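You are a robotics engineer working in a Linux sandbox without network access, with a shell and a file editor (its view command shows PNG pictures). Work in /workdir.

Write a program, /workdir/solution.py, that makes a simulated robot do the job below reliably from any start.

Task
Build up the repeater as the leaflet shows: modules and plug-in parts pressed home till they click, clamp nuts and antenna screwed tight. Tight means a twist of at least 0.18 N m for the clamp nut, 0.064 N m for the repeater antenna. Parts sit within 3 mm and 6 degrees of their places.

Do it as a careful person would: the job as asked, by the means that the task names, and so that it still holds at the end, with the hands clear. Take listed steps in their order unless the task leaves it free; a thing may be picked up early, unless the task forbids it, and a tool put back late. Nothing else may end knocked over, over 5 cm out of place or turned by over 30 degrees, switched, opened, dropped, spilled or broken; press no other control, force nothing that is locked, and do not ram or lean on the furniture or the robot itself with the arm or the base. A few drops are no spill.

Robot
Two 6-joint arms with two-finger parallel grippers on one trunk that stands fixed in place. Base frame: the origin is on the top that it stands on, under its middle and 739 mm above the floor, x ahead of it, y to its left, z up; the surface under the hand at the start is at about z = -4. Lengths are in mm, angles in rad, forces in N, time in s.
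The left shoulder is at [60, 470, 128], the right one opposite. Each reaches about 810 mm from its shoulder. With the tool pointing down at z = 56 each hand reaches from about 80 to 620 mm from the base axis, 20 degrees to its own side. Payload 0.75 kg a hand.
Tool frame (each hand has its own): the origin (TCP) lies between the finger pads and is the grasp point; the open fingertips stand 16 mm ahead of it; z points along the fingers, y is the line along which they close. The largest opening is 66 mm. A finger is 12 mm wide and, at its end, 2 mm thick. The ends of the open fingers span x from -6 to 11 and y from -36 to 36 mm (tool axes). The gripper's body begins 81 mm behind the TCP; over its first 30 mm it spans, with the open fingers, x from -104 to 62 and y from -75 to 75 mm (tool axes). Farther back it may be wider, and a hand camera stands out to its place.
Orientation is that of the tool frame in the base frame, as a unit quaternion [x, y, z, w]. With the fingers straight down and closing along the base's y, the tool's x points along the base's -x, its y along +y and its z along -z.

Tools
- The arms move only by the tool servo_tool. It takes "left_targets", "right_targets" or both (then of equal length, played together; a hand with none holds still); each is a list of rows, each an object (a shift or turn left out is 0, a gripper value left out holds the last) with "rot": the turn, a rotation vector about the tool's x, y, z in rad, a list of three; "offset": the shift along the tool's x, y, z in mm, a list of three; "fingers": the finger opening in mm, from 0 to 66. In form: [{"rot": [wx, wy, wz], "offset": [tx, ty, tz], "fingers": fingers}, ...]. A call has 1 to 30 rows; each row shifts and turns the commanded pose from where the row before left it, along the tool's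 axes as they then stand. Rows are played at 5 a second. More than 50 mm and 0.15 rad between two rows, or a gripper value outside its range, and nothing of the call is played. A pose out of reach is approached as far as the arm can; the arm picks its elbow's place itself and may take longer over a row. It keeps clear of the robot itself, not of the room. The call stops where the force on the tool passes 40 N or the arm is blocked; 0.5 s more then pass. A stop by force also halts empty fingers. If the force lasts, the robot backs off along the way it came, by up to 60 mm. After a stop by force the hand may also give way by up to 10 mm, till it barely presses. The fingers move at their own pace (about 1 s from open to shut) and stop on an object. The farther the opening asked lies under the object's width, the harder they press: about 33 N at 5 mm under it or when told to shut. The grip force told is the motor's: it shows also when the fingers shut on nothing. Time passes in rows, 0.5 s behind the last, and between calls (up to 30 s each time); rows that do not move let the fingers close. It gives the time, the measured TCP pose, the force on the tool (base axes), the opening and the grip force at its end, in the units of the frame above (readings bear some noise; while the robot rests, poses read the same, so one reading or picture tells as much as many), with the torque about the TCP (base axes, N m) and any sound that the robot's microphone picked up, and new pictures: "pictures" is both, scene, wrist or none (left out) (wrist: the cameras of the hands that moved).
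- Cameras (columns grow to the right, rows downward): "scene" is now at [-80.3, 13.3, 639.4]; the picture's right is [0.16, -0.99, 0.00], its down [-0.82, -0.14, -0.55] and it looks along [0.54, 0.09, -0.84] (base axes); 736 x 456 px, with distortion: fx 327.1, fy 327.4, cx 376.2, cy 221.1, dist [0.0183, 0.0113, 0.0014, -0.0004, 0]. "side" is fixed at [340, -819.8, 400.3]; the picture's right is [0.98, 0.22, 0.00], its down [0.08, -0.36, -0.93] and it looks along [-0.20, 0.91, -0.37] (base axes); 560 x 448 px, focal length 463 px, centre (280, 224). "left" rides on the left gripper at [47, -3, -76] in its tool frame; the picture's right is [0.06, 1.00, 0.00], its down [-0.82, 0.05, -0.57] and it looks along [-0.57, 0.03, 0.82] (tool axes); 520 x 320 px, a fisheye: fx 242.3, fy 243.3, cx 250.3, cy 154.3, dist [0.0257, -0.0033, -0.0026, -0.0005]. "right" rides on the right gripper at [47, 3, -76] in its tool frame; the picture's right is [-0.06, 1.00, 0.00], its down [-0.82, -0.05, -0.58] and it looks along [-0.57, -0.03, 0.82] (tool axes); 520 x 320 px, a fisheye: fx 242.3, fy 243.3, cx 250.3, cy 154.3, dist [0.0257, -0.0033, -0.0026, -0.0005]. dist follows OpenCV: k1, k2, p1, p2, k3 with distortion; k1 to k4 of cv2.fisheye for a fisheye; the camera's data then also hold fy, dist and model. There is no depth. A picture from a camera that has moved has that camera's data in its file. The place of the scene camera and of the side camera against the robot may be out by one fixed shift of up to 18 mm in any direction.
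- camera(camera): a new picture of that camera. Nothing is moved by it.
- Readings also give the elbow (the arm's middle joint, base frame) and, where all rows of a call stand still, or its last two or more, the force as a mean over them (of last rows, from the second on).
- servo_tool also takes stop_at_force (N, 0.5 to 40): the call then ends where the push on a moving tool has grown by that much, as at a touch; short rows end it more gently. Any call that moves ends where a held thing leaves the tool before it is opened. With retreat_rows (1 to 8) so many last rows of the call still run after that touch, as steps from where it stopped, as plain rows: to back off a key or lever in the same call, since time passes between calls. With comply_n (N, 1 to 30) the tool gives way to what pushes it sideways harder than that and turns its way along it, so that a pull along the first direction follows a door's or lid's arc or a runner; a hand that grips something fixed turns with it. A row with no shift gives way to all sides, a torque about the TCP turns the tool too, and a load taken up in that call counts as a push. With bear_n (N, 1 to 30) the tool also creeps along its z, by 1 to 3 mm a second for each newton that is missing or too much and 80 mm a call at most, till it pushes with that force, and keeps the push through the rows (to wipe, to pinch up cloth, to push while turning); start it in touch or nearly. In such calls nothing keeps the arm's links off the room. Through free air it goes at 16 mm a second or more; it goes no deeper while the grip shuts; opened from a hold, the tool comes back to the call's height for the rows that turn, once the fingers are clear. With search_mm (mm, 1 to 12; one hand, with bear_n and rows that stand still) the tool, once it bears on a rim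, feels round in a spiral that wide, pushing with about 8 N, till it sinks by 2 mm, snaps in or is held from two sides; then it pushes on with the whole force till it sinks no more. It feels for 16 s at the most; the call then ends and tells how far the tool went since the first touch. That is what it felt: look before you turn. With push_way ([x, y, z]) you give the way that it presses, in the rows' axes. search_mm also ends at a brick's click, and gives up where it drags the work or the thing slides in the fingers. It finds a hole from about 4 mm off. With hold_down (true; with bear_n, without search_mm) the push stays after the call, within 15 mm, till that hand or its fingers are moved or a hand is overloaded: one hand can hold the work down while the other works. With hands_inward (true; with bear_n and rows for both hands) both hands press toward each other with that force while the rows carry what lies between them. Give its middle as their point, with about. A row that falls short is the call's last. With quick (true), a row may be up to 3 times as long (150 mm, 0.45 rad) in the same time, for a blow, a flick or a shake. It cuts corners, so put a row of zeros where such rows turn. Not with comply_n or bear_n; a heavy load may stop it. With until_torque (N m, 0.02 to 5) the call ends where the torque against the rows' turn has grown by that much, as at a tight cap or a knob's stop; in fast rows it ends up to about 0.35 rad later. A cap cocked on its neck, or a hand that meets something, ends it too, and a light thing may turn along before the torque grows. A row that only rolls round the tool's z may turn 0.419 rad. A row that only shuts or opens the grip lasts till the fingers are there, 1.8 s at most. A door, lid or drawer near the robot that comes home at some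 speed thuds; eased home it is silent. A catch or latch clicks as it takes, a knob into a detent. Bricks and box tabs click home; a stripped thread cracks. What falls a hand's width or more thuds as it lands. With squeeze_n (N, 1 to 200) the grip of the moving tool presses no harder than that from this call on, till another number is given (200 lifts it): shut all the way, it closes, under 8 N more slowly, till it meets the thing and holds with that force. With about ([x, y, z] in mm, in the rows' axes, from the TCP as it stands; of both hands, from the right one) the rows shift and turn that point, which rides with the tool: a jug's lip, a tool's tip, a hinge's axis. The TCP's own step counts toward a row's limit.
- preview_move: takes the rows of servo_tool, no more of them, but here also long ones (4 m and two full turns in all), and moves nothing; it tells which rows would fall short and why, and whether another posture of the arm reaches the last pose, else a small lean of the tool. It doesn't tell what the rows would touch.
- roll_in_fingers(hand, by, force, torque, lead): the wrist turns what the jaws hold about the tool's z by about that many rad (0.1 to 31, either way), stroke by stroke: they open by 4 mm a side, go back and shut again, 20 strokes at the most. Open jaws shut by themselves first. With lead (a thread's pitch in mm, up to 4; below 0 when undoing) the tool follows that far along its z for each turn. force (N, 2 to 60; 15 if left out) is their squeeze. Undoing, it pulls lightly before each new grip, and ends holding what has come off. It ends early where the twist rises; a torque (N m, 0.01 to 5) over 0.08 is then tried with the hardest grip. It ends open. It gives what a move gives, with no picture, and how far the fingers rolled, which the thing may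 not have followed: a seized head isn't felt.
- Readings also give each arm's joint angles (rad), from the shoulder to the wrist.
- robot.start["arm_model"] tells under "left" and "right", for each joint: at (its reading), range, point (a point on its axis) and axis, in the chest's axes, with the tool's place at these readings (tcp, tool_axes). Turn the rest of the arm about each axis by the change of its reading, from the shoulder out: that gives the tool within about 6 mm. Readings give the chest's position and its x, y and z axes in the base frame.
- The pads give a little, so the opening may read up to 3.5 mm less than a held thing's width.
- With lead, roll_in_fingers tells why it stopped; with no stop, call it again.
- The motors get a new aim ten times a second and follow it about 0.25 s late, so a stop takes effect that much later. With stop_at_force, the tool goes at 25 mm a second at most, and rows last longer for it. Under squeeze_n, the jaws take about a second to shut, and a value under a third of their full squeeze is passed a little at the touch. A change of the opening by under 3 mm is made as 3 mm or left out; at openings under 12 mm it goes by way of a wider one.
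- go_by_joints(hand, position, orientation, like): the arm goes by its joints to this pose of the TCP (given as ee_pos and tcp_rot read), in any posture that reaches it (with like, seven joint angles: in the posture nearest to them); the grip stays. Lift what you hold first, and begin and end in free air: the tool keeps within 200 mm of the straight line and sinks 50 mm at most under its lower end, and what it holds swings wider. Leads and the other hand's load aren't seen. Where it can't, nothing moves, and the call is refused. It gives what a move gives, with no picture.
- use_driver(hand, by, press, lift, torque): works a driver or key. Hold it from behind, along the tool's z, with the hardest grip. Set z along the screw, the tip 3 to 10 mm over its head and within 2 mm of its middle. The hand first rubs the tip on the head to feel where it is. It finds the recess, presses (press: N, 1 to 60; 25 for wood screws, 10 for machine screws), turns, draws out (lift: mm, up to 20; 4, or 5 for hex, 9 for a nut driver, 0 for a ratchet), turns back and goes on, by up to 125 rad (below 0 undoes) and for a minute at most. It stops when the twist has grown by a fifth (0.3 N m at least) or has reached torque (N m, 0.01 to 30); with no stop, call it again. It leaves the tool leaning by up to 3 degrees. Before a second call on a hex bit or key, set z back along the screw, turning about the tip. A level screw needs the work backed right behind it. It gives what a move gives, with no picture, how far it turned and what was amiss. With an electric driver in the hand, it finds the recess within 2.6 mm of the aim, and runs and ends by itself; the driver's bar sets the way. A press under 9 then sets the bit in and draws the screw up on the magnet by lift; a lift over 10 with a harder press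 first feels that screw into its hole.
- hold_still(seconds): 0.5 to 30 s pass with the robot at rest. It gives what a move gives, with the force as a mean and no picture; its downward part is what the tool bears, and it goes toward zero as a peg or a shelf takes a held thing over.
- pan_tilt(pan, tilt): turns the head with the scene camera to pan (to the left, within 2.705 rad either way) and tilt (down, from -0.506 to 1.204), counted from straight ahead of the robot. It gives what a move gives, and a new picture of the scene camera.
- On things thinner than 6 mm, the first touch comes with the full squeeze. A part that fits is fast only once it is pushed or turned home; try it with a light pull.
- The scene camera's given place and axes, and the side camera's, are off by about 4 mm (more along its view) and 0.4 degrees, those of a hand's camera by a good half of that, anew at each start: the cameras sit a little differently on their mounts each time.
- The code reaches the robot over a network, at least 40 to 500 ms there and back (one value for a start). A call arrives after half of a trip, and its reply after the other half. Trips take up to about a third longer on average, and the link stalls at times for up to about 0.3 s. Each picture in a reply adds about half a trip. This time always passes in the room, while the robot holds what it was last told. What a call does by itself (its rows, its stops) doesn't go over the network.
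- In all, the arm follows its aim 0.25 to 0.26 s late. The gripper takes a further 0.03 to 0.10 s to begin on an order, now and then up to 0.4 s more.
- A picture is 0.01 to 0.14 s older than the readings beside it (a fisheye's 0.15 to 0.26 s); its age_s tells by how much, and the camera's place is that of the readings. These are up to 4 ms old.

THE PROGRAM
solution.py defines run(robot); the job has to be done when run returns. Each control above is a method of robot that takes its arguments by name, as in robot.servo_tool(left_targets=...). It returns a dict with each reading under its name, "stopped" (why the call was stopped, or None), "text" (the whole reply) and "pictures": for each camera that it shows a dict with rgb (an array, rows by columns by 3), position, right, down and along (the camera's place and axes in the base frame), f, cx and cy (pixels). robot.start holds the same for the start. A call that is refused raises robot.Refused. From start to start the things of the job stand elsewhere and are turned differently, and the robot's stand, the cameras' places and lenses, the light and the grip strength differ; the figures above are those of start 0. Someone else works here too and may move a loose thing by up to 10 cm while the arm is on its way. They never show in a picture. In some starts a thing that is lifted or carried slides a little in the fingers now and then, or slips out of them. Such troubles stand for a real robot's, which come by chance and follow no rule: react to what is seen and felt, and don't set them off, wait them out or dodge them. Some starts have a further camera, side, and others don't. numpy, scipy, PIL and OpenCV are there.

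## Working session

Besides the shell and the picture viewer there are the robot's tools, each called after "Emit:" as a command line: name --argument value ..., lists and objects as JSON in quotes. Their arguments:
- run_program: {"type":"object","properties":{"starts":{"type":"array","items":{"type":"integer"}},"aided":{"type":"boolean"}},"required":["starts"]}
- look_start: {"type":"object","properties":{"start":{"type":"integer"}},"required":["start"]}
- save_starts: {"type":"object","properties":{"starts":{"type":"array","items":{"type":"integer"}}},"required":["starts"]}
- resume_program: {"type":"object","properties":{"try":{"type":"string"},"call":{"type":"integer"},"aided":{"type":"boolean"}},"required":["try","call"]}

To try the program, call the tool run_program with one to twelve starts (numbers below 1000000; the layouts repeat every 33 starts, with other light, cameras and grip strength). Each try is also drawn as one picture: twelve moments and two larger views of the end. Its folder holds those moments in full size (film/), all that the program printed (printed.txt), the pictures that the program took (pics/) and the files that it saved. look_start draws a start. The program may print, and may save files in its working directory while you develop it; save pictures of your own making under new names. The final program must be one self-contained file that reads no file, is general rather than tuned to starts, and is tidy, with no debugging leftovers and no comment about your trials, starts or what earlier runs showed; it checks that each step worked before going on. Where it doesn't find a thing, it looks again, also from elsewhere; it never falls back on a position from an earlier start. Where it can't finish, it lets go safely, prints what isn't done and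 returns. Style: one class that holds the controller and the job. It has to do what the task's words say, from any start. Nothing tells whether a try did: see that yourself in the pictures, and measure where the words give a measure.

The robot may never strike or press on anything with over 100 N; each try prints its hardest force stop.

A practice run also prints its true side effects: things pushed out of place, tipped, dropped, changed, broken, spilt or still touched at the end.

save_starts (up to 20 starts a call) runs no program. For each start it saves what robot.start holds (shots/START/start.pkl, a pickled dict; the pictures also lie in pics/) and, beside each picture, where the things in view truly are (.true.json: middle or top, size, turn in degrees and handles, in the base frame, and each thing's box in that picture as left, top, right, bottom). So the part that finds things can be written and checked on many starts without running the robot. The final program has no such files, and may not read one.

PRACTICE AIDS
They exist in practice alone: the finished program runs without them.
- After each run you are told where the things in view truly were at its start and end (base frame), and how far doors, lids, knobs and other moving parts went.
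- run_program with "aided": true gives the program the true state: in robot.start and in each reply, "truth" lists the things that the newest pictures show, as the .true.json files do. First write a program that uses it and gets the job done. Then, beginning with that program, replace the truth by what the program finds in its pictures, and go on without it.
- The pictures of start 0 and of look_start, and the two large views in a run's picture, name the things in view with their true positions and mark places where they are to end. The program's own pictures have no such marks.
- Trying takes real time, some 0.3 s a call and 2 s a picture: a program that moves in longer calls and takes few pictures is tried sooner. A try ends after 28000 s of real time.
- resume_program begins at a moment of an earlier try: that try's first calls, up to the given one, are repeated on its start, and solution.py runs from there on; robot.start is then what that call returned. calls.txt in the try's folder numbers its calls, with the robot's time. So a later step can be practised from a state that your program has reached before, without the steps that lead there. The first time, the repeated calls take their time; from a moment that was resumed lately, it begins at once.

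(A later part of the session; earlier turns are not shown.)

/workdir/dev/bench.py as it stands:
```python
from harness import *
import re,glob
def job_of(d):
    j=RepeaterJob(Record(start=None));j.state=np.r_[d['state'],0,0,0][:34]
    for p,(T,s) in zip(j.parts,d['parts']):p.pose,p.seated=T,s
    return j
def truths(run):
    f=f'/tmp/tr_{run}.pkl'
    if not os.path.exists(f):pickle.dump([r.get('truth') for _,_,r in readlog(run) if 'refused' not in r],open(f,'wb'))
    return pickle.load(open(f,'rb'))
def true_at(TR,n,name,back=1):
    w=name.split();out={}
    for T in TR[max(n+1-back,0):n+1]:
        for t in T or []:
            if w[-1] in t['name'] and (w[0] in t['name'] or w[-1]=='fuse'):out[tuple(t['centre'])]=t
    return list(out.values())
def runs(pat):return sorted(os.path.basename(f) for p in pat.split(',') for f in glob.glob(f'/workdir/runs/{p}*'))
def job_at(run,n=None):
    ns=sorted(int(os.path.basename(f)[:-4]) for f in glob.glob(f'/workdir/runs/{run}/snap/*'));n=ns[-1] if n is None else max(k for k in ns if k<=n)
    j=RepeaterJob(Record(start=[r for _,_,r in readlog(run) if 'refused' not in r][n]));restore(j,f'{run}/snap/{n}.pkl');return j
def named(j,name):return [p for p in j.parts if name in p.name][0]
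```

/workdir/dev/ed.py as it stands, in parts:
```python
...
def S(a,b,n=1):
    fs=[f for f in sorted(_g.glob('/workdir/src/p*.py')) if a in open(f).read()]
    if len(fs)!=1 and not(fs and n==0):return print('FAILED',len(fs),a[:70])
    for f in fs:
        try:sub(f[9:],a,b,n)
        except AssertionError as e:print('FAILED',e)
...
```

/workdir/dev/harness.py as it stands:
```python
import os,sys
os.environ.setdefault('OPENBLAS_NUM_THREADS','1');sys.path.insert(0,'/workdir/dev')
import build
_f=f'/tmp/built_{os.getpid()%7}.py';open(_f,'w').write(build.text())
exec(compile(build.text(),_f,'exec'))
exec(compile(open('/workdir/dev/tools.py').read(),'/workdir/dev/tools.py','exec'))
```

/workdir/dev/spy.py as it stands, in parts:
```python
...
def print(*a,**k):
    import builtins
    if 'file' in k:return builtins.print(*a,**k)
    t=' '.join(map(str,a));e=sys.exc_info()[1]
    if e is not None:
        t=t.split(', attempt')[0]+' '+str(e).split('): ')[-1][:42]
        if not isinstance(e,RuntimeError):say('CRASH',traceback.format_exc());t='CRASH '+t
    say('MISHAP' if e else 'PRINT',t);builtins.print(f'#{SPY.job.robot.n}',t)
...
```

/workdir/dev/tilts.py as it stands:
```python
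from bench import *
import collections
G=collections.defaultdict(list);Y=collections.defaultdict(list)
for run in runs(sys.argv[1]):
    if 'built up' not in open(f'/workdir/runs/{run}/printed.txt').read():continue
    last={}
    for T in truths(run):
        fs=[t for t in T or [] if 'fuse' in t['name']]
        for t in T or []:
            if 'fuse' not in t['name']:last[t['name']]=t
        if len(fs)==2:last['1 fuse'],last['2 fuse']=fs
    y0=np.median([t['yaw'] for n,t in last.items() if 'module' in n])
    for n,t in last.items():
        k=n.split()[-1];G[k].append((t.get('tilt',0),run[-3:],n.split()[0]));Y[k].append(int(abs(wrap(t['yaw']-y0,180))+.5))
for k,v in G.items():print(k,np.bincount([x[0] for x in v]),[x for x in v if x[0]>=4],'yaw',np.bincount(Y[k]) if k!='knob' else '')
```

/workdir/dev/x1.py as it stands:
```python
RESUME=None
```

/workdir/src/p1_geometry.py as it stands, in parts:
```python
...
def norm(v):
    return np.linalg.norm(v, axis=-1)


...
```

```bash
cd /workdir/dev && cat > nuts.py <<'E'
from bench import *
D=[]
for run in runs(sys.argv[1]):
    for l in open(f'/workdir/runs/{run}/dbg.txt'):
        m=re.match(r'#(\d+) \d+ +(.*)',l)
        if not m:continue
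        n,s=int(m[1]),m[2]
        if s.startswith('BEGIN'):name=s[6:].strip();cur=None
        if sys.argv[2] not in name:continue
        v=np.array([float(x) for x in re.findall(r'-?\d+\.?\d*',s)])
        if s.startswith('miss'):cur=[run[-3:],n,norm(v[:2]),v[2],' IN ' in s,v[8],v[-1],None,''];D.append(cur)
        elif cur and s.startswith('check_seat') and cur[7] is None:cur[7]=v[[0,2,3,4]]
        elif cur and s.startswith('MISHAP'):cur[8]+=s[-20:]
A=np.array([d[2:7] for d in D if d[4]],float);print(len(A),'off,h,f,lag');print(np.percentile(A[:,[0,1,3,4]],[0,10,50,90,97,100],axis=0).T)
for d in D:
    if d[8] or not d[4] or d[2]>1.6 or d[3]>7:print(d[0],d[1],*[f'{x:.1f}' for x in d[2:7]],d[7],d[8])
E
python nuts.py 030,031,032,033,036 nut; python cr.py 6 220 60+ 036_start395:nut:297:309
```

```text
98 off,h,f,lag
[[ 0.    0.2   0.45  1.    1.35  2.26]
 [ 3.8   5.67  6.4   7.13  7.4   7.7 ]
 [ 3.3   6.77 11.15 13.43 14.21 14.6 ]
 [ 0.    1.5   2.3   3.73  4.5   7.7 ]]
291 238 1.1 2.6 0.0 6.4 -1.7 None 
294 287 0.2 6.3 1.0 12.0 7.7 [ 0.93 -0.7  -1.2   8.2 ]  fingers are blocked
296 299 0.1 7.4 1.0 10.1 2.1 [ 0.75  0.2   0.2  10.8 ] 
269 333 1.1 7.3 1.0 12.8 3.8 [ 0.84  0.2  -0.7   7.  ] 
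297 304 2.7 8.0 0.0 13.8 3.8 None 
299 210 2.3 7.7 1.0 3.8 3.1 [ 0.94  0.1  -0.2   5.3 ] 
307 311 0.2 7.4 1.0 8.1 3.3 [ 0.84 -1.1   0.2   9.5 ] 
308 300 3.1 8.4 0.0 13.4 3.5 None 
310 234 2.8 8.1 0.0 15.0 3.8 None 
300 313 0.8 7.3 1.0 13.0 2.7 [ 0.9 -0.  -1.5  8.3] 
302 285 0.7 7.1 1.0 8.4 4.8 [ 0.82 -0.8  -1.1   8.4 ] 
325 330 0.6 7.3 1.0 13.3 3.7 [ 0.91 -0.4  -1.2   8.5 ] 
369 324 0.2 7.2 1.0 14.2 3.4 [ 0.93 -0.1  -0.7   6.6 ] 
372 199 2.2 5.1 1.0 8.7 2.7 [ 0.93 -0.3   0.2   5.2 ] 
373 208 1.3 7.4 1.0 7.7 3.1 [ 0.93 -0.1  -1.1   7.3 ] 
392 309 1.3 7.3 1.0 5.3 2.1 [ 0.87 -0.1  -1.1   6.9 ] 
394 225 1.0 7.1 1.0 14.6 2.9 [0.89 0.5  1.3  7.5 ] 
395 303 1.4 7.4 1.0 13.5 3.2 [0.34 3.3  4.6  4.2 ] ot stand in its seat
6
```

View /workdir/v/a.png

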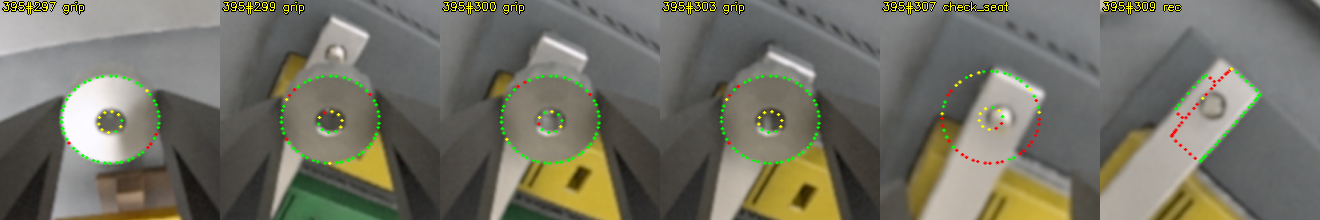

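```bash
cd /workdir/dev && cat > e3.py <<'E'
from ed import *
S('''        else:
            entered = off < 5 and height < (rim - 6.7 if part.kind == "knob" else max(rim - 3.2, part.proud + 2.3))
''','''        else:
            play = max(5 - 1.5 * off, 2.3) if part.kind == "key" else 2.3
            entered = off < 5 and height < (rim - 6.7 if part.kind == "knob" else max(rim - 3.2, part.proud + play))
''')
E
python e3.py; cd ..; python dev/build.py && python dev/lint.py | grep -v "unused local"; python dev/build.py dev/spy.py dev/x1.py
```

```text
2214 lines
unused top run
longest line 132
2333 lines
```

Emit:
run_program --starts '[398,399,401,407,409,410,411,413,419,420,421,424]' --aided true

```text
start 398: the program ran to its end; ended at 2233 s after 814 calls; force stops 0; side effects: none; picture: runs/037_start398/film.png
truly, at the start (base frame, mm): clamp bar middle [138.0, 65.0, 10.0], turned -69.0 degrees; power module middle [460.0, 347.0, 9.0], turned 83.0 degrees; receiver module middle [277.0, 296.0, 9.0], turned 93.0 degrees; control module middle [430.0, 463.0, 9.0], turned -112.0 degrees; transmitter module middle [90.0, 288.0, 9.0], turned -71.0 degrees; orange link plug middle [58.0, -295.0, -1.0], turned -95.0 degrees; white link plug middle [564.0, -263.0, -1.0], turned -170.0 degrees; black link plug middle [299.0, -399.0, -1.0], turned 11.0 degrees; purple channel crystal middle [392.0, -54.0, -2.0], turned -9.0 degrees; teal channel crystal middle [110.0, -98.0, -2.0], turned -150.0 degrees; pink channel crystal middle [471.0, -353.0, -2.0], turned 29.0 degrees; brown channel crystal middle [26.0, -169.0, -2.0], turned -37.0 degrees; blade fuse middle [112.0, -249.0, -3.0], turned -135.0 degrees; blade fuse middle [454.0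, -263.0, -3.0], turned -178.0 degrees; plan key middle [222.0, -339.0, 24.0], turned -89.0 degrees; squelch knob middle [478.0, -198.0, 2.0], turned -59.0 degrees
truly, at the end (base frame, mm): clamp bar middle [331.0, 52.0, 69.0], turned -90.0 degrees; power module middle [284.0, 131.0, 35.0], turned -89.0 degrees; receiver module middle [285.0, 79.0, 35.0], turned -89.0 degrees; control module middle [286.0, 27.0, 40.0], turned -89.0 degrees; transmitter module middle [286.0, -25.0, 35.0], turned -89.0 degrees; orange link plug middle [237.0, 104.0, 70.0], turned -90.0 degrees; white link plug middle [237.0, 52.0, 70.0], turned -90.0 degrees; black link plug middle [238.0, 0.0, 70.0], turned -89.0 degrees; purple channel crystal middle [269.0, 78.0, 73.0], turned 92.0 degrees; teal channel crystal middle [299.0, 79.0, 73.0], turned 90.0 degrees; pink channel crystal middle [270.0, -25.0, 73.0], turned 91.0 degrees; brown channel crystal middle [300.0, -25.0, 73.0], turned 91.0 degrees; blade fuse middle [268.0, 130.0, 71.0], turned -89.0 degrees; blade fuse middle [298.0, 131.0, 71.0], turned 90.0 degrees; plan key middle [270.0, 26.0, 78.0], turned -90.0 degrees; squelch knob middle [300.0, 27.0, 74.0], turned -164.0 degrees
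#72 receiver module the held thing left the tool; the commande
#308 right clamp nut the held thing left the tool; the commande
#814 The repeater is built up.

start 399: the program ran to its end; ended at 2218 s after 822 calls; force stops 0; side effects: none; picture: runs/037_start399/film.png
truly, at the start (base frame, mm): clamp bar middle [198.0, 48.0, 15.0], turned -99.0 degrees; power module middle [450.0, 425.0, 14.0], turned 76.0 degrees; receiver module middle [242.0, 276.0, 14.0], turned -147.0 degrees; control module middle [264.0, 432.0, 14.0], turned -109.0 degrees; transmitter module middle [425.0, 286.0, 14.0], turned -59.0 degrees; orange link plug middle [321.0, -224.0, 21.0], turned -87.0 degrees; white link plug middle [185.0, -259.0, 4.0], turned 29.0 degrees; black link plug middle [192.0, -139.0, 4.0], turned -176.0 degrees; purple channel crystal middle [631.0, -196.0, 4.0], turned -91.0 degrees; teal channel crystal middle [251.0, -247.0, 4.0], turned 151.0 degrees; pink channel crystal middle [283.0, -388.0, 4.0], turned 138.0 degrees; brown channel crystal middle [550.0, -189.0, 4.0], turned 159.0 degrees; blade fuse middle [252.0, -317.0, 3.0], turned 91.0 degrees; blade fuse middle [500.0, -52.0, 3.0], turned 175.0 degrees; plan key middle [328.0, -343.0, 29.0], turned -87.0 degrees; squelch knob middle [463.0, -384.0, 7.0], turned -60.0 degrees
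truly, at the end (base frame, mm): clamp bar middle [423.0, 52.0, 75.0], turned -87.0 degrees; power module middle [373.0, 128.0, 40.0], turned -87.0 degrees; receiver module middle [376.0, 76.0, 40.0], turned -87.0 degrees; control module middle [379.0, 24.0, 45.0], turned -87.0 degrees; transmitter module middle [381.0, -28.0, 40.0], turned -87.0 degrees; orange link plug middle [327.0, 99.0, 75.0], turned -87.0 degrees; white link plug middle [329.0, 48.0, 75.0], turned 93.0 degrees; black link plug middle [332.0, -5.0, 75.0], turned 94.0 degrees; purple channel crystal middle [360.0, 75.0, 78.0], turned 93.0 degrees; teal channel crystal middle [390.0, 76.0, 78.0], turned 93.0 degrees; pink channel crystal middle [365.0, -29.0, 78.0], turned 92.0 degrees; brown channel crystal middle [395.0, -28.0, 78.0], turned 93.0 degrees; blade fuse middle [358.0, 127.0, 76.0], turned 93.0 degrees; blade fuse middle [388.0, 128.0, 76.0], turned 93.0 degrees; plan key middle [363.0, 23.0, 83.0], turned -88.0 degrees; squelch knob middle [393.0, 24.0, 79.0], turned -115.0 degrees
#445 rear fuse the fingers are blocked
#456 rear fuse the fingers are blocked
#687 squelch knob the fingers are blocked
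#822 The repeater is built up.

start 401: the program ran to its end; ended at 1916 s after 759 calls; force stops 0; side effects: none; picture: runs/037_start401/film.png
truly, at the start (base frame, mm): clamp bar middle [214.0, 54.0, 16.0], turned -77.0 degrees; power module middle [375.0, 366.0, 29.0], turned -100.0 degrees; receiver module middle [170.0, 283.0, 15.0], turned 8.0 degrees; control module middle [395.0, 510.0, 15.0], turned 68.0 degrees; transmitter module middle [326.0, 252.0, 15.0], turned -10.0 degrees; orange link plug middle [600.0, -335.0, 5.0], turned 26.0 degrees; white link plug middle [216.0, -162.0, 5.0], turned -76.0 degrees; black link plug middle [140.0, -4.0, 5.0], turned 39.0 degrees; purple channel crystal middle [159.0, -212.0, 5.0], turned 110.0 degrees; teal channel crystal middle [523.0, -183.0, 5.0], turned -109.0 degrees; pink channel crystal middle [127.0, -332.0, 5.0], turned -27.0 degrees; brown channel crystal middle [295.0, -422.0, 5.0], turned 114.0 degrees; blade fuse middle [432.0, -114.0, 4.0], turned 68.0 degrees; blade fuse middle [471.0, -21.0, 4.0], turned -81.0 degrees; plan key middle [301.0, -349.0, 30.0], turned -87.0 degrees; squelch knob middle [515.0, -285.0, 8.0], turned -50.0 degrees
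truly, at the end (base frame, mm): clamp bar middle [398.0, 45.0, 76.0], turned -88.0 degrees; power module middle [348.0, 121.0, 41.0], turned -87.0 degrees; receiver module middle [351.0, 69.0, 41.0], turned -88.0 degrees; control module middle [353.0, 17.0, 46.0], turned -88.0 degrees; transmitter module middle [356.0, -35.0, 41.0], turned -87.0 degrees; orange link plug middle [302.0, 93.0, 76.0], turned 93.0 degrees; white link plug middle [304.0, 41.0, 76.0], turned 93.0 degrees; black link plug middle [306.0, -11.0, 76.0], turned 93.0 degrees; purple channel crystal middle [335.0, 69.0, 79.0], turned 93.0 degrees; teal channel crystal middle [365.0, 70.0, 79.0], turned 93.0 degrees; pink channel crystal middle [340.0, -35.0, 79.0], turned 92.0 degrees; brown channel crystal middle [370.0, -34.0, 79.0], turned 93.0 degrees; blade fuse middle [333.0, 121.0, 78.0], turned 93.0 degrees; blade fuse middle [363.0, 122.0, 77.0], turned 93.0 degrees; plan key middle [337.0, 16.0, 84.0], turned -87.0 degrees; squelch knob middle [367.0, 18.0, 80.0], turned 35.0 degrees
#418 rear fuse the held thing left the tool; the commande
#558 brown crystal the held thing left the tool; the commande
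#759 The repeater is built up.

start 407: the program ran to its end; ended at 1968 s after 744 calls; force stops 0; side effects: none; picture: runs/037_start407/film.png
truly, at the start (base frame, mm): clamp bar middle [224.0, 25.0, 15.0], turned -86.0 degrees; power module middle [459.0, 239.0, 14.0], turned 6.0 degrees; receiver module middle [310.0, 372.0, 14.0], turned -109.0 degrees; control module middle [485.0, 434.0, 14.0], turned 151.0 degrees; transmitter module middle [139.0, 306.0, 14.0], turned -14.0 degrees; orange link plug middle [102.0, -238.0, 4.0], turned -172.0 degrees; white link plug middle [478.0, -13.0, 4.0], turned 108.0 degrees; black link plug middle [258.0, -240.0, 4.0], turned 91.0 degrees; purple channel crystal middle [486.0, -72.0, 4.0], turned 75.0 degrees; teal channel crystal middle [201.0, -196.0, 4.0], turned 68.0 degrees; pink channel crystal middle [182.0, -269.0, 4.0], turned 172.0 degrees; brown channel crystal middle [214.0, -145.0, 4.0], turned 71.0 degrees; blade fuse middle [124.0, 49.0, 3.0], turned 108.0 degrees; blade fuse middle [135.0, -73.0, 3.0], turned -102.0 degrees; plan key middle [320.0, -358.0, 29.0], turned -86.0 degrees; squelch knob middle [232.0, -395.0, 7.0], turned -178.0 degrees
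truly, at the end (base frame, mm): clamp bar middle [404.0, 40.0, 75.0], turned 94.0 degrees; power module middle [353.0, 114.0, 40.0], turned -86.0 degrees; receiver module middle [357.0, 62.0, 40.0], turned -86.0 degrees; control module middle [361.0, 10.0, 45.0], turned -86.0 degrees; transmitter module middle [365.0, -42.0, 40.0], turned -86.0 degrees; orange link plug middle [307.0, 84.0, 75.0], turned 95.0 degrees; white link plug middle [311.0, 33.0, 75.0], turned 94.0 degrees; black link plug middle [315.0, -19.0, 75.0], turned 95.0 degrees; purple channel crystal middle [341.0, 61.0, 78.0], turned 95.0 degrees; teal channel crystal middle [371.0, 63.0, 78.0], turned 94.0 degrees; pink channel crystal middle [349.0, -43.0, 78.0], turned 95.0 degrees; brown channel crystal middle [379.0, -41.0, 78.0], turned 95.0 degrees; blade fuse middle [337.0, 113.0, 77.0], turned 94.0 degrees; blade fuse middle [367.0, 115.0, 76.0], turned 94.0 degrees; plan key middle [344.0, 8.0, 84.0], turned -86.0 degrees; squelch knob middle [375.0, 11.0, 79.0], turned 64.0 degrees
#744 The repeater is built up.

start 409: the program ran to its end; ended at 1830 s after 753 calls; force stops 0; side effects: none; picture: runs/037_start409/film.png
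truly, at the start (base frame, mm): clamp bar middle [206.0, 78.0, 16.0], turned -69.0 degrees; power module middle [295.0, 365.0, 15.0], turned -107.0 degrees; receiver module middle [385.0, 259.0, 15.0], turned 86.0 degrees; control module middle [428.0, 505.0, 15.0], turned -48.0 degrees; transmitter module middle [545.0, 326.0, 15.0], turned 71.0 degrees; orange link plug middle [214.0, -88.0, 5.0], turned 67.0 degrees; white link plug middle [219.0, -381.0, 5.0], turned 8.0 degrees; black link plug middle [228.0, -235.0, 5.0], turned 6.0 degrees; purple channel crystal middle [202.0, -159.0, 4.0], turned -51.0 degrees; teal channel crystal middle [280.0, -415.0, 4.0], turned 172.0 degrees; pink channel crystal middle [364.0, -411.0, 4.0], turned -165.0 degrees; brown channel crystal middle [136.0, -308.0, 4.0], turned 117.0 degrees; blade fuse middle [642.0, -321.0, 3.0], turned -124.0 degrees; blade fuse middle [431.0, -116.0, 3.0], turned 96.0 degrees; plan key middle [318.0, -350.0, 30.0], turned -89.0 degrees; squelch knob middle [495.0, 8.0, 8.0], turned 40.0 degrees
truly, at the end (base frame, mm): clamp bar middle [423.0, 43.0, 75.0], turned -89.0 degrees; power module middle [376.0, 119.0, 41.0], turned -88.0 degrees; receiver module middle [377.0, 67.0, 41.0], turned -89.0 degrees; control module middle [378.0, 16.0, 46.0], turned -88.0 degrees; transmitter module middle [379.0, -36.0, 41.0], turned -88.0 degrees; orange link plug middle [328.0, 92.0, 76.0], turned 92.0 degrees; white link plug middle [330.0, 40.0, 76.0], turned 91.0 degrees; black link plug middle [331.0, -12.0, 76.0], turned 92.0 degrees; purple channel crystal middle [361.0, 67.0, 79.0], turned 92.0 degrees; teal channel crystal middle [391.0, 68.0, 79.0], turned 92.0 degrees; pink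 channel crystal middle [363.0, -37.0, 79.0], turned 92.0 degrees; brown channel crystal middle [393.0, -36.0, 79.0], turned 92.0 degrees; blade fuse middle [390.0, 120.0, 77.0], turned 91.0 degrees; blade fuse middle [360.0, 119.0, 77.0], turned 91.0 degrees; plan key middle [362.0, 15.0, 84.0], turned -87.0 degrees; squelch knob middle [392.0, 16.0, 80.0], turned -5.0 degrees
#423 white link it is not where it was
#753 The repeater is built up.

start 410: the program ran to its end; ended at 1977 s after 757 calls; force stops 0; side effects: none; picture: runs/037_start410/film.png
truly, at the start (base frame, mm): clamp bar middle [206.0, 67.0, 8.0], turned -74.0 degrees; power module middle [116.0, 286.0, 7.0], turned 34.0 degrees; receiver module middle [313.0, 546.0, 7.0], turned 165.0 degrees; control module middle [447.0, 460.0, 7.0], turned -136.0 degrees; transmitter module middle [282.0, 269.0, 21.0], turned -74.0 degrees; orange link plug middle [250.0, -379.0, -3.0], turned -106.0 degrees; white link plug middle [537.0, -152.0, -3.0], turned 108.0 degrees; black link plug middle [365.0, -61.0, -3.0], turned -175.0 degrees; purple channel crystal middle [408.0, -345.0, -3.0], turned 92.0 degrees; teal channel crystal middle [604.0, -343.0, -3.0], turned -173.0 degrees; pink channel crystal middle [504.0, -251.0, -3.0], turned -175.0 degrees; brown channel crystal middle [158.0, -215.0, -3.0], turned 149.0 degrees; blade fuse middle [537.0, -331.0, -4.0], turned -31.0 degrees; blade fuse middle [247.0, -181.0, -4.0], turned -78.0 degrees; plan key middle [307.0, -301.0, 22.0], turned -83.0 degrees; squelch knob middle [376.0, -168.0, 18.0], turned -101.0 degrees
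truly, at the end (base frame, mm): clamp bar middle [377.0, 100.0, 68.0], turned 96.0 degrees; power module middle [324.0, 172.0, 33.0], turned -83.0 degrees; receiver module middle [330.0, 120.0, 33.0], turned -84.0 degrees; control module middle [335.0, 69.0, 38.0], turned -84.0 degrees; transmitter module middle [341.0, 17.0, 33.0], turned -83.0 degrees; orange link plug middle [279.0, 141.0, 68.0], turned 96.0 degrees; white link plug middle [285.0, 89.0, 68.0], turned 97.0 degrees; black link plug middle [291.0, 38.0, 68.0], turned 97.0 degrees; purple channel crystal middle [314.0, 119.0, 71.0], turned 96.0 degrees; teal channel crystal middle [343.0, 122.0, 71.0], turned 97.0 degrees; pink channel crystal middle [325.0, 15.0, 71.0], turned 95.0 degrees; brown channel crystal middle [355.0, 19.0, 71.0], turned 96.0 degrees; blade fuse middle [308.0, 170.0, 69.0], turned -83.0 degrees; blade fuse middle [338.0, 173.0, 69.0], turned 95.0 degrees; plan key middle [320.0, 67.0, 76.0], turned -84.0 degrees; squelch knob middle [349.0, 70.0, 72.0], turned 27.0 degrees
#296 right clamp nut the fingers are blocked
#306 right clamp nut the fingers are blocked
#757 The repeater is built up.

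start 411: the program ran to its end; ended at 2070 s after 749 calls; force stops 0; side effects: none; picture: runs/037_start411/film.png
truly, at the start (base frame, mm): clamp bar middle [238.0, 40.0, 8.0], turned -92.0 degrees; power module middle [467.0, 372.0, 7.0], turned -89.0 degrees; receiver module middle [183.0, 272.0, 7.0], turned -7.0 degrees; control module middle [388.0, 528.0, 7.0], turned -81.0 degrees; transmitter module middle [314.0, 313.0, 7.0], turned -31.0 degrees; orange link plug middle [217.0, -420.0, -3.0], turned -178.0 degrees; white link plug middle [347.0, -413.0, -3.0], turned -173.0 degrees; black link plug middle [212.0, -174.0, -3.0], turned 72.0 degrees; purple channel crystal middle [334.0, -122.0, -4.0], turned 63.0 degrees; teal channel crystal middle [516.0, -223.0, -4.0], turned 163.0 degrees; pink channel crystal middle [169.0, -45.0, -4.0], turned 78.0 degrees; brown channel crystal middle [532.0, -387.0, -4.0], turned 74.0 degrees; blade fuse middle [105.0, 84.0, -5.0], turned 162.0 degrees; blade fuse middle [474.0, -414.0, -5.0], turned -41.0 degrees; plan key middle [273.0, -348.0, 22.0], turned -91.0 degrees; squelch knob middle [334.0, -348.0, 18.0], turned 129.0 degrees
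truly, at the end (base frame, mm): clamp bar middle [399.0, 39.0, 67.0], turned 88.0 degrees; power module middle [356.0, 118.0, 32.0], turned -92.0 degrees; receiver module middle [354.0, 66.0, 32.0], turned -92.0 degrees; control module middle [353.0, 14.0, 38.0], turned -92.0 degrees; transmitter module middle [351.0, -38.0, 33.0], turned -92.0 degrees; orange link plug middle [307.0, 94.0, 68.0], turned 89.0 degrees; white link plug middle [305.0, 42.0, 68.0], turned 89.0 degrees; black link plug middle [304.0, -10.0, 68.0], turned 88.0 degrees; purple channel crystal middle [338.0, 67.0, 71.0], turned 88.0 degrees; teal channel crystal middle [368.0, 66.0, 71.0], turned 89.0 degrees; pink channel crystal middle [335.0, -37.0, 71.0], turned 88.0 degrees; brown channel crystal middle [365.0, -38.0, 71.0], turned 89.0 degrees; blade fuse middle [370.0, 118.0, 69.0], turned 88.0 degrees; blade fuse middle [340.0, 119.0, 68.0], turned 88.0 degrees; plan key middle [337.0, 15.0, 76.0], turned -92.0 degrees; squelch knob middle [367.0, 14.0, 72.0], turned -157.0 degrees
#27 power module the held thing left the tool; the commande
#749 The repeater is built up.

start 413: the program ran to its end; ended at 2058 s after 762 calls; force stops 0; side effects: none; picture: runs/037_start413/film.png
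truly, at the start (base frame, mm): clamp bar middle [221.0, 80.0, 11.0], turned -89.0 degrees; power module middle [333.0, 372.0, 10.0], turned 97.0 degrees; receiver module middle [126.0, 181.0, 10.0], turned -159.0 degrees; control module middle [261.0, 275.0, 10.0], turned -93.0 degrees; transmitter module middle [482.0, 388.0, 10.0], turned 94.0 degrees; orange link plug middle [455.0, 48.0, 0.0], turned -63.0 degrees; white link plug middle [646.0, -219.0, 0.0], turned 30.0 degrees; black link plug middle [157.0, -374.0, 0.0], turned 154.0 degrees; purple channel crystal middle [494.0, -249.0, -1.0], turned -109.0 degrees; teal channel crystal middle [555.0, -300.0, -1.0], turned -123.0 degrees; pink channel crystal middle [210.0, -265.0, -1.0], turned -43.0 degrees; brown channel crystal middle [92.0, -70.0, -1.0], turned -172.0 degrees; blade fuse middle [163.0, -8.0, -2.0], turned -8.0 degrees; blade fuse middle [488.0, -172.0, -2.0], turned 84.0 degrees; plan key middle [252.0, -316.0, 25.0], turned -92.0 degrees; squelch knob middle [147.0, -153.0, 3.0], turned -174.0 degrees
truly, at the end (base frame, mm): clamp bar middle [384.0, 70.0, 70.0], turned 87.0 degrees; power module middle [342.0, 149.0, 35.0], turned -92.0 degrees; receiver module middle [340.0, 97.0, 35.0], turned -93.0 degrees; control module middle [337.0, 45.0, 40.0], turned -93.0 degrees; transmitter module middle [335.0, -7.0, 36.0], turned -93.0 degrees; orange link plug middle [293.0, 125.0, 71.0], turned 87.0 degrees; white link plug middle [290.0, 73.0, 71.0], turned 87.0 degrees; black link plug middle [288.0, 21.0, 71.0], turned 88.0 degrees; purple channel crystal middle [324.0, 98.0, 74.0], turned 88.0 degrees; teal channel crystal middle [354.0, 97.0, 73.0], turned 88.0 degrees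; pink channel crystal middle [319.0, -6.0, 74.0], turned 88.0 degrees; brown channel crystal middle [349.0, -7.0, 74.0], turned 87.0 degrees; blade fuse middle [326.0, 150.0, 71.0], turned 88.0 degrees; blade fuse middle [356.0, 149.0, 72.0], turned 87.0 degrees; plan key middle [321.0, 46.0, 78.0], turned 87.0 degrees; squelch knob middle [351.0, 45.0, 75.0], turned -80.0 degrees
#762 The repeater is built up.

start 419: the program ran to its end; ended at 1981 s after 767 calls; force stops 0; side effects: none; picture: runs/037_start419/film.png
truly, at the start (base frame, mm): clamp bar middle [222.0, 164.0, 8.0], turned -81.0 degrees; power module middle [595.0, 421.0, 7.0], turned -126.0 degrees; receiver module middle [262.0, 534.0, 7.0], turned 80.0 degrees; control module middle [117.0, 270.0, 7.0], turned 180.0 degrees; transmitter module middle [441.0, 335.0, 7.0], turned 166.0 degrees; orange link plug middle [45.0, -128.0, -3.0], turned 17.0 degrees; white link plug middle [178.0, -193.0, -3.0], turned 49.0 degrees; black link plug middle [119.0, 50.0, -3.0], turned 9.0 degrees; purple channel crystal middle [520.0, -364.0, -4.0], turned -9.0 degrees; teal channel crystal middle [112.0, -259.0, -4.0], turned 179.0 degrees; pink channel crystal middle [359.0, -70.0, -4.0], turned -4.0 degrees; brown channel crystal middle [610.0, -209.0, -4.0], turned -156.0 degrees; blade fuse middle [215.0, -59.0, -5.0], turned -4.0 degrees; blade fuse middle [190.0, -385.0, -5.0], turned -146.0 degrees; plan key middle [258.0, -300.0, 22.0], turned -93.0 degrees; squelch knob middle [474.0, -382.0, 0.0], turned -50.0 degrees
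truly, at the end (base frame, mm): clamp bar middle [392.0, 82.0, 68.0], turned -93.0 degrees; power module middle [351.0, 164.0, 33.0], turned -93.0 degrees; receiver module middle [348.0, 112.0, 33.0], turned -93.0 degrees; control module middle [345.0, 60.0, 38.0], turned -93.0 degrees; transmitter module middle [343.0, 8.0, 33.0], turned -93.0 degrees; orange link plug middle [302.0, 140.0, 68.0], turned 87.0 degrees; white link plug middle [299.0, 89.0, 68.0], turned 87.0 degrees; black link plug middle [296.0, 36.0, 68.0], turned 87.0 degrees; purple channel crystal middle [332.0, 113.0, 71.0], turned 87.0 degrees; teal channel crystal middle [362.0, 111.0, 71.0], turned 87.0 degrees; pink channel crystal middle [327.0, 9.0, 71.0], turned 87.0 degrees; brown channel crystal middle [357.0, 7.0, 71.0], turned 86.0 degrees; blade fuse middle [365.0, 163.0, 69.0], turned 87.0 degrees; blade fuse middle [335.0, 164.0, 70.0], turned 87.0 degrees; plan key middle [329.0, 61.0, 76.0], turned 88.0 degrees; squelch knob middle [359.0, 59.0, 72.0], turned -131.0 degrees
#767 The repeater is built up.

start 420: the program ran to its end; ended at 2171 s after 843 calls; force stops 0; side effects: none; picture: runs/037_start420/film.png
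truly, at the start (base frame, mm): clamp bar middle [252.0, 185.0, 15.0], turned -93.0 degrees; power module middle [455.0, 568.0, 14.0], turned 14.0 degrees; receiver module middle [431.0, 425.0, 14.0], turned -54.0 degrees; control module middle [323.0, 597.0, 14.0], turned -3.0 degrees; transmitter module middle [284.0, 458.0, 14.0], turned 96.0 degrees; orange link plug middle [138.0, -41.0, 4.0], turned 128.0 degrees; white link plug middle [469.0, 30.0, 4.0], turned -14.0 degrees; black link plug middle [503.0, -60.0, 4.0], turned -3.0 degrees; purple channel crystal middle [117.0, -226.0, 4.0], turned -90.0 degrees; teal channel crystal middle [483.0, 121.0, 4.0], turned 128.0 degrees; pink channel crystal middle [239.0, -87.0, 4.0], turned 173.0 degrees; brown channel crystal middle [176.0, 68.0, 4.0], turned -176.0 degrees; blade fuse middle [206.0, -200.0, 3.0], turned 135.0 degrees; blade fuse middle [502.0, -223.0, 3.0], turned -1.0 degrees; plan key middle [275.0, -191.0, 29.0], turned -94.0 degrees; squelch knob middle [526.0, -149.0, 7.0], turned -157.0 degrees
truly, at the end (base frame, mm): clamp bar middle [420.0, 189.0, 75.0], turned 85.0 degrees; power module middle [380.0, 270.0, 40.0], turned -94.0 degrees; receiver module middle [377.0, 218.0, 40.0], turned -94.0 degrees; control module middle [373.0, 166.0, 45.0], turned -94.0 degrees; transmitter module middle [369.0, 115.0, 40.0], turned -94.0 degrees; orange link plug middle [331.0, 248.0, 75.0], turned 85.0 degrees; white link plug middle [327.0, 196.0, 75.0], turned 86.0 degrees; black link plug middle [323.0, 144.0, 75.0], turned 86.0 degrees; purple channel crystal middle [361.0, 220.0, 78.0], turned 87.0 degrees; teal channel crystal middle [391.0, 217.0, 78.0], turned 85.0 degrees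; pink channel crystal middle [353.0, 116.0, 78.0], turned 86.0 degrees; brown channel crystal middle [383.0, 114.0, 78.0], turned 85.0 degrees; blade fuse middle [395.0, 269.0, 77.0], turned 87.0 degrees; blade fuse middle [365.0, 271.0, 77.0], turned 86.0 degrees; plan key middle [357.0, 168.0, 84.0], turned -93.0 degrees; squelch knob middle [387.0, 165.0, 79.0], turned -119.0 degrees
#98 control module it is not where it was
#843 The repeater is built up.

start 421: the program ran to its end; ended at 2147 s after 790 calls; force stops 0; side effects: none; picture: runs/037_start421/film.png
truly, at the start (base frame, mm): clamp bar middle [250.0, 100.0, 10.0], turned -93.0 degrees; power module middle [633.0, 358.0, 9.0], turned 79.0 degrees; receiver module middle [433.0, 283.0, 23.0], turned -81.0 degrees; control module middle [388.0, 418.0, 9.0], turned -167.0 degrees; transmitter module middle [268.0, 301.0, 9.0], turned 103.0 degrees; orange link plug middle [534.0, -235.0, -1.0], turned -162.0 degrees; white link plug middle [93.0, 14.0, -1.0], turned -40.0 degrees; black link plug middle [170.0, 99.0, -1.0], turned 138.0 degrees; purple channel crystal middle [346.0, -95.0, 7.0], turned -7.0 degrees; teal channel crystal middle [346.0, -82.0, -1.0], turned 175.0 degrees; pink channel crystal middle [550.0, -357.0, -1.0], turned -5.0 degrees; brown channel crystal middle [483.0, -51.0, -1.0], turned -9.0 degrees; blade fuse middle [160.0, -47.0, -2.0], turned 148.0 degrees; blade fuse middle [492.0, 22.0, -2.0], turned 17.0 degrees; plan key middle [268.0, -314.0, 24.0], turned -96.0 degrees; squelch knob middle [487.0, -315.0, 2.0], turned -141.0 degrees
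truly, at the end (base frame, mm): clamp bar middle [424.0, 62.0, 70.0], turned 84.0 degrees; power module middle [387.0, 144.0, 35.0], turned -96.0 degrees; receiver module middle [381.0, 93.0, 35.0], turned -96.0 degrees; control module middle [376.0, 41.0, 40.0], turned -96.0 degrees; transmitter module middle [370.0, -11.0, 35.0], turned -96.0 degrees; orange link plug middle [336.0, 124.0, 70.0], turned 84.0 degrees; white link plug middle [331.0, 72.0, 70.0], turned 83.0 degrees; black link plug middle [325.0, 20.0, 70.0], turned 83.0 degrees; purple channel crystal middle [365.0, 94.0, 73.0], turned -97.0 degrees; teal channel crystal middle [395.0, 91.0, 73.0], turned 83.0 degrees; pink channel crystal middle [354.0, -9.0, 73.0], turned 84.0 degrees; brown channel crystal middle [384.0, -12.0, 73.0], turned 84.0 degrees; blade fuse middle [371.0, 146.0, 71.0], turned 84.0 degrees; blade fuse middle [401.0, 143.0, 71.0], turned 84.0 degrees; plan key middle [360.0, 42.0, 78.0], turned -96.0 degrees; squelch knob middle [390.0, 40.0, 74.0], turned -30.0 degrees
#27 power module the held thing left the tool; the commande
#477 rear fuse it hangs by its edge
#790 The repeater is built up.

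start 424: the program ran to its end; ended at 3124 s after 1063 calls; force stops 0; side effects: none; picture: runs/037_start424/film.png
truly, at the start (base frame, mm): clamp bar middle [203.0, 83.0, 10.0], turned -89.0 degrees; power module middle [360.0, 607.0, 9.0], turned -47.0 degrees; receiver module middle [99.0, 113.0, 9.0], turned 7.0 degrees; control module middle [420.0, 368.0, 9.0], turned -87.0 degrees; transmitter module middle [258.0, 307.0, 9.0], turned 28.0 degrees; orange link plug middle [130.0, -231.0, -1.0], turned 125.0 degrees; white link plug middle [167.0, -326.0, -1.0], turned 128.0 degrees; black link plug middle [456.0, 47.0, -1.0], turned 52.0 degrees; purple channel crystal middle [137.0, -25.0, -2.0], turned 8.0 degrees; teal channel crystal middle [236.0, 96.0, -2.0], turned 23.0 degrees; pink channel crystal middle [217.0, -182.0, -2.0], turned -37.0 degrees; brown channel crystal middle [531.0, -206.0, -2.0], turned -100.0 degrees; blade fuse middle [236.0, -8.0, -3.0], turned 48.0 degrees; blade fuse middle [215.0, -93.0, -3.0], turned -77.0 degrees; plan key middle [272.0, -307.0, 24.0], turned -89.0 degrees; squelch knob middle [319.0, -392.0, 3.0], turned -4.0 degrees
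truly, at the end (base frame, mm): clamp bar middle [384.0, 84.0, 70.0], turned -90.0 degrees; power module middle [337.0, 162.0, 35.0], turned -90.0 degrees; receiver module middle [338.0, 110.0, 35.0], turned -89.0 degrees; control module middle [338.0, 58.0, 40.0], turned -89.0 degrees; transmitter module middle [339.0, 6.0, 35.0], turned -89.0 degrees; orange link plug middle [290.0, 136.0, 70.0], turned 90.0 degrees; white link plug middle [290.0, 84.0, 70.0], turned 90.0 degrees; black link plug middle [291.0, 31.0, 70.0], turned 90.0 degrees; purple channel crystal middle [322.0, 110.0, 73.0], turned 90.0 degrees; teal channel crystal middle [352.0, 110.0, 73.0], turned 90.0 degrees; pink channel crystal middle [323.0, 6.0, 73.0], turned 91.0 degrees; brown channel crystal middle [353.0, 6.0, 73.0], turned 91.0 degrees; blade fuse middle [322.0, 162.0, 72.0], turned 90.0 degrees; blade fuse middle [352.0, 162.0, 71.0], turned 90.0 degrees; plan key middle [322.0, 57.0, 78.0], turned -90.0 degrees; squelch knob middle [352.0, 58.0, 74.0], turned -153.0 degrees
#730 squelch knob it is not seen
#768 squelch knob it is not seen
#802 squelch knob it is not seen
#857 squelch knob it does not stand in its seat
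#910 antenna it does not stand in its seat
#968 antenna it does not stand in its seat
#983 antenna it hangs by its edge
#1063 The repeater is built up.
```

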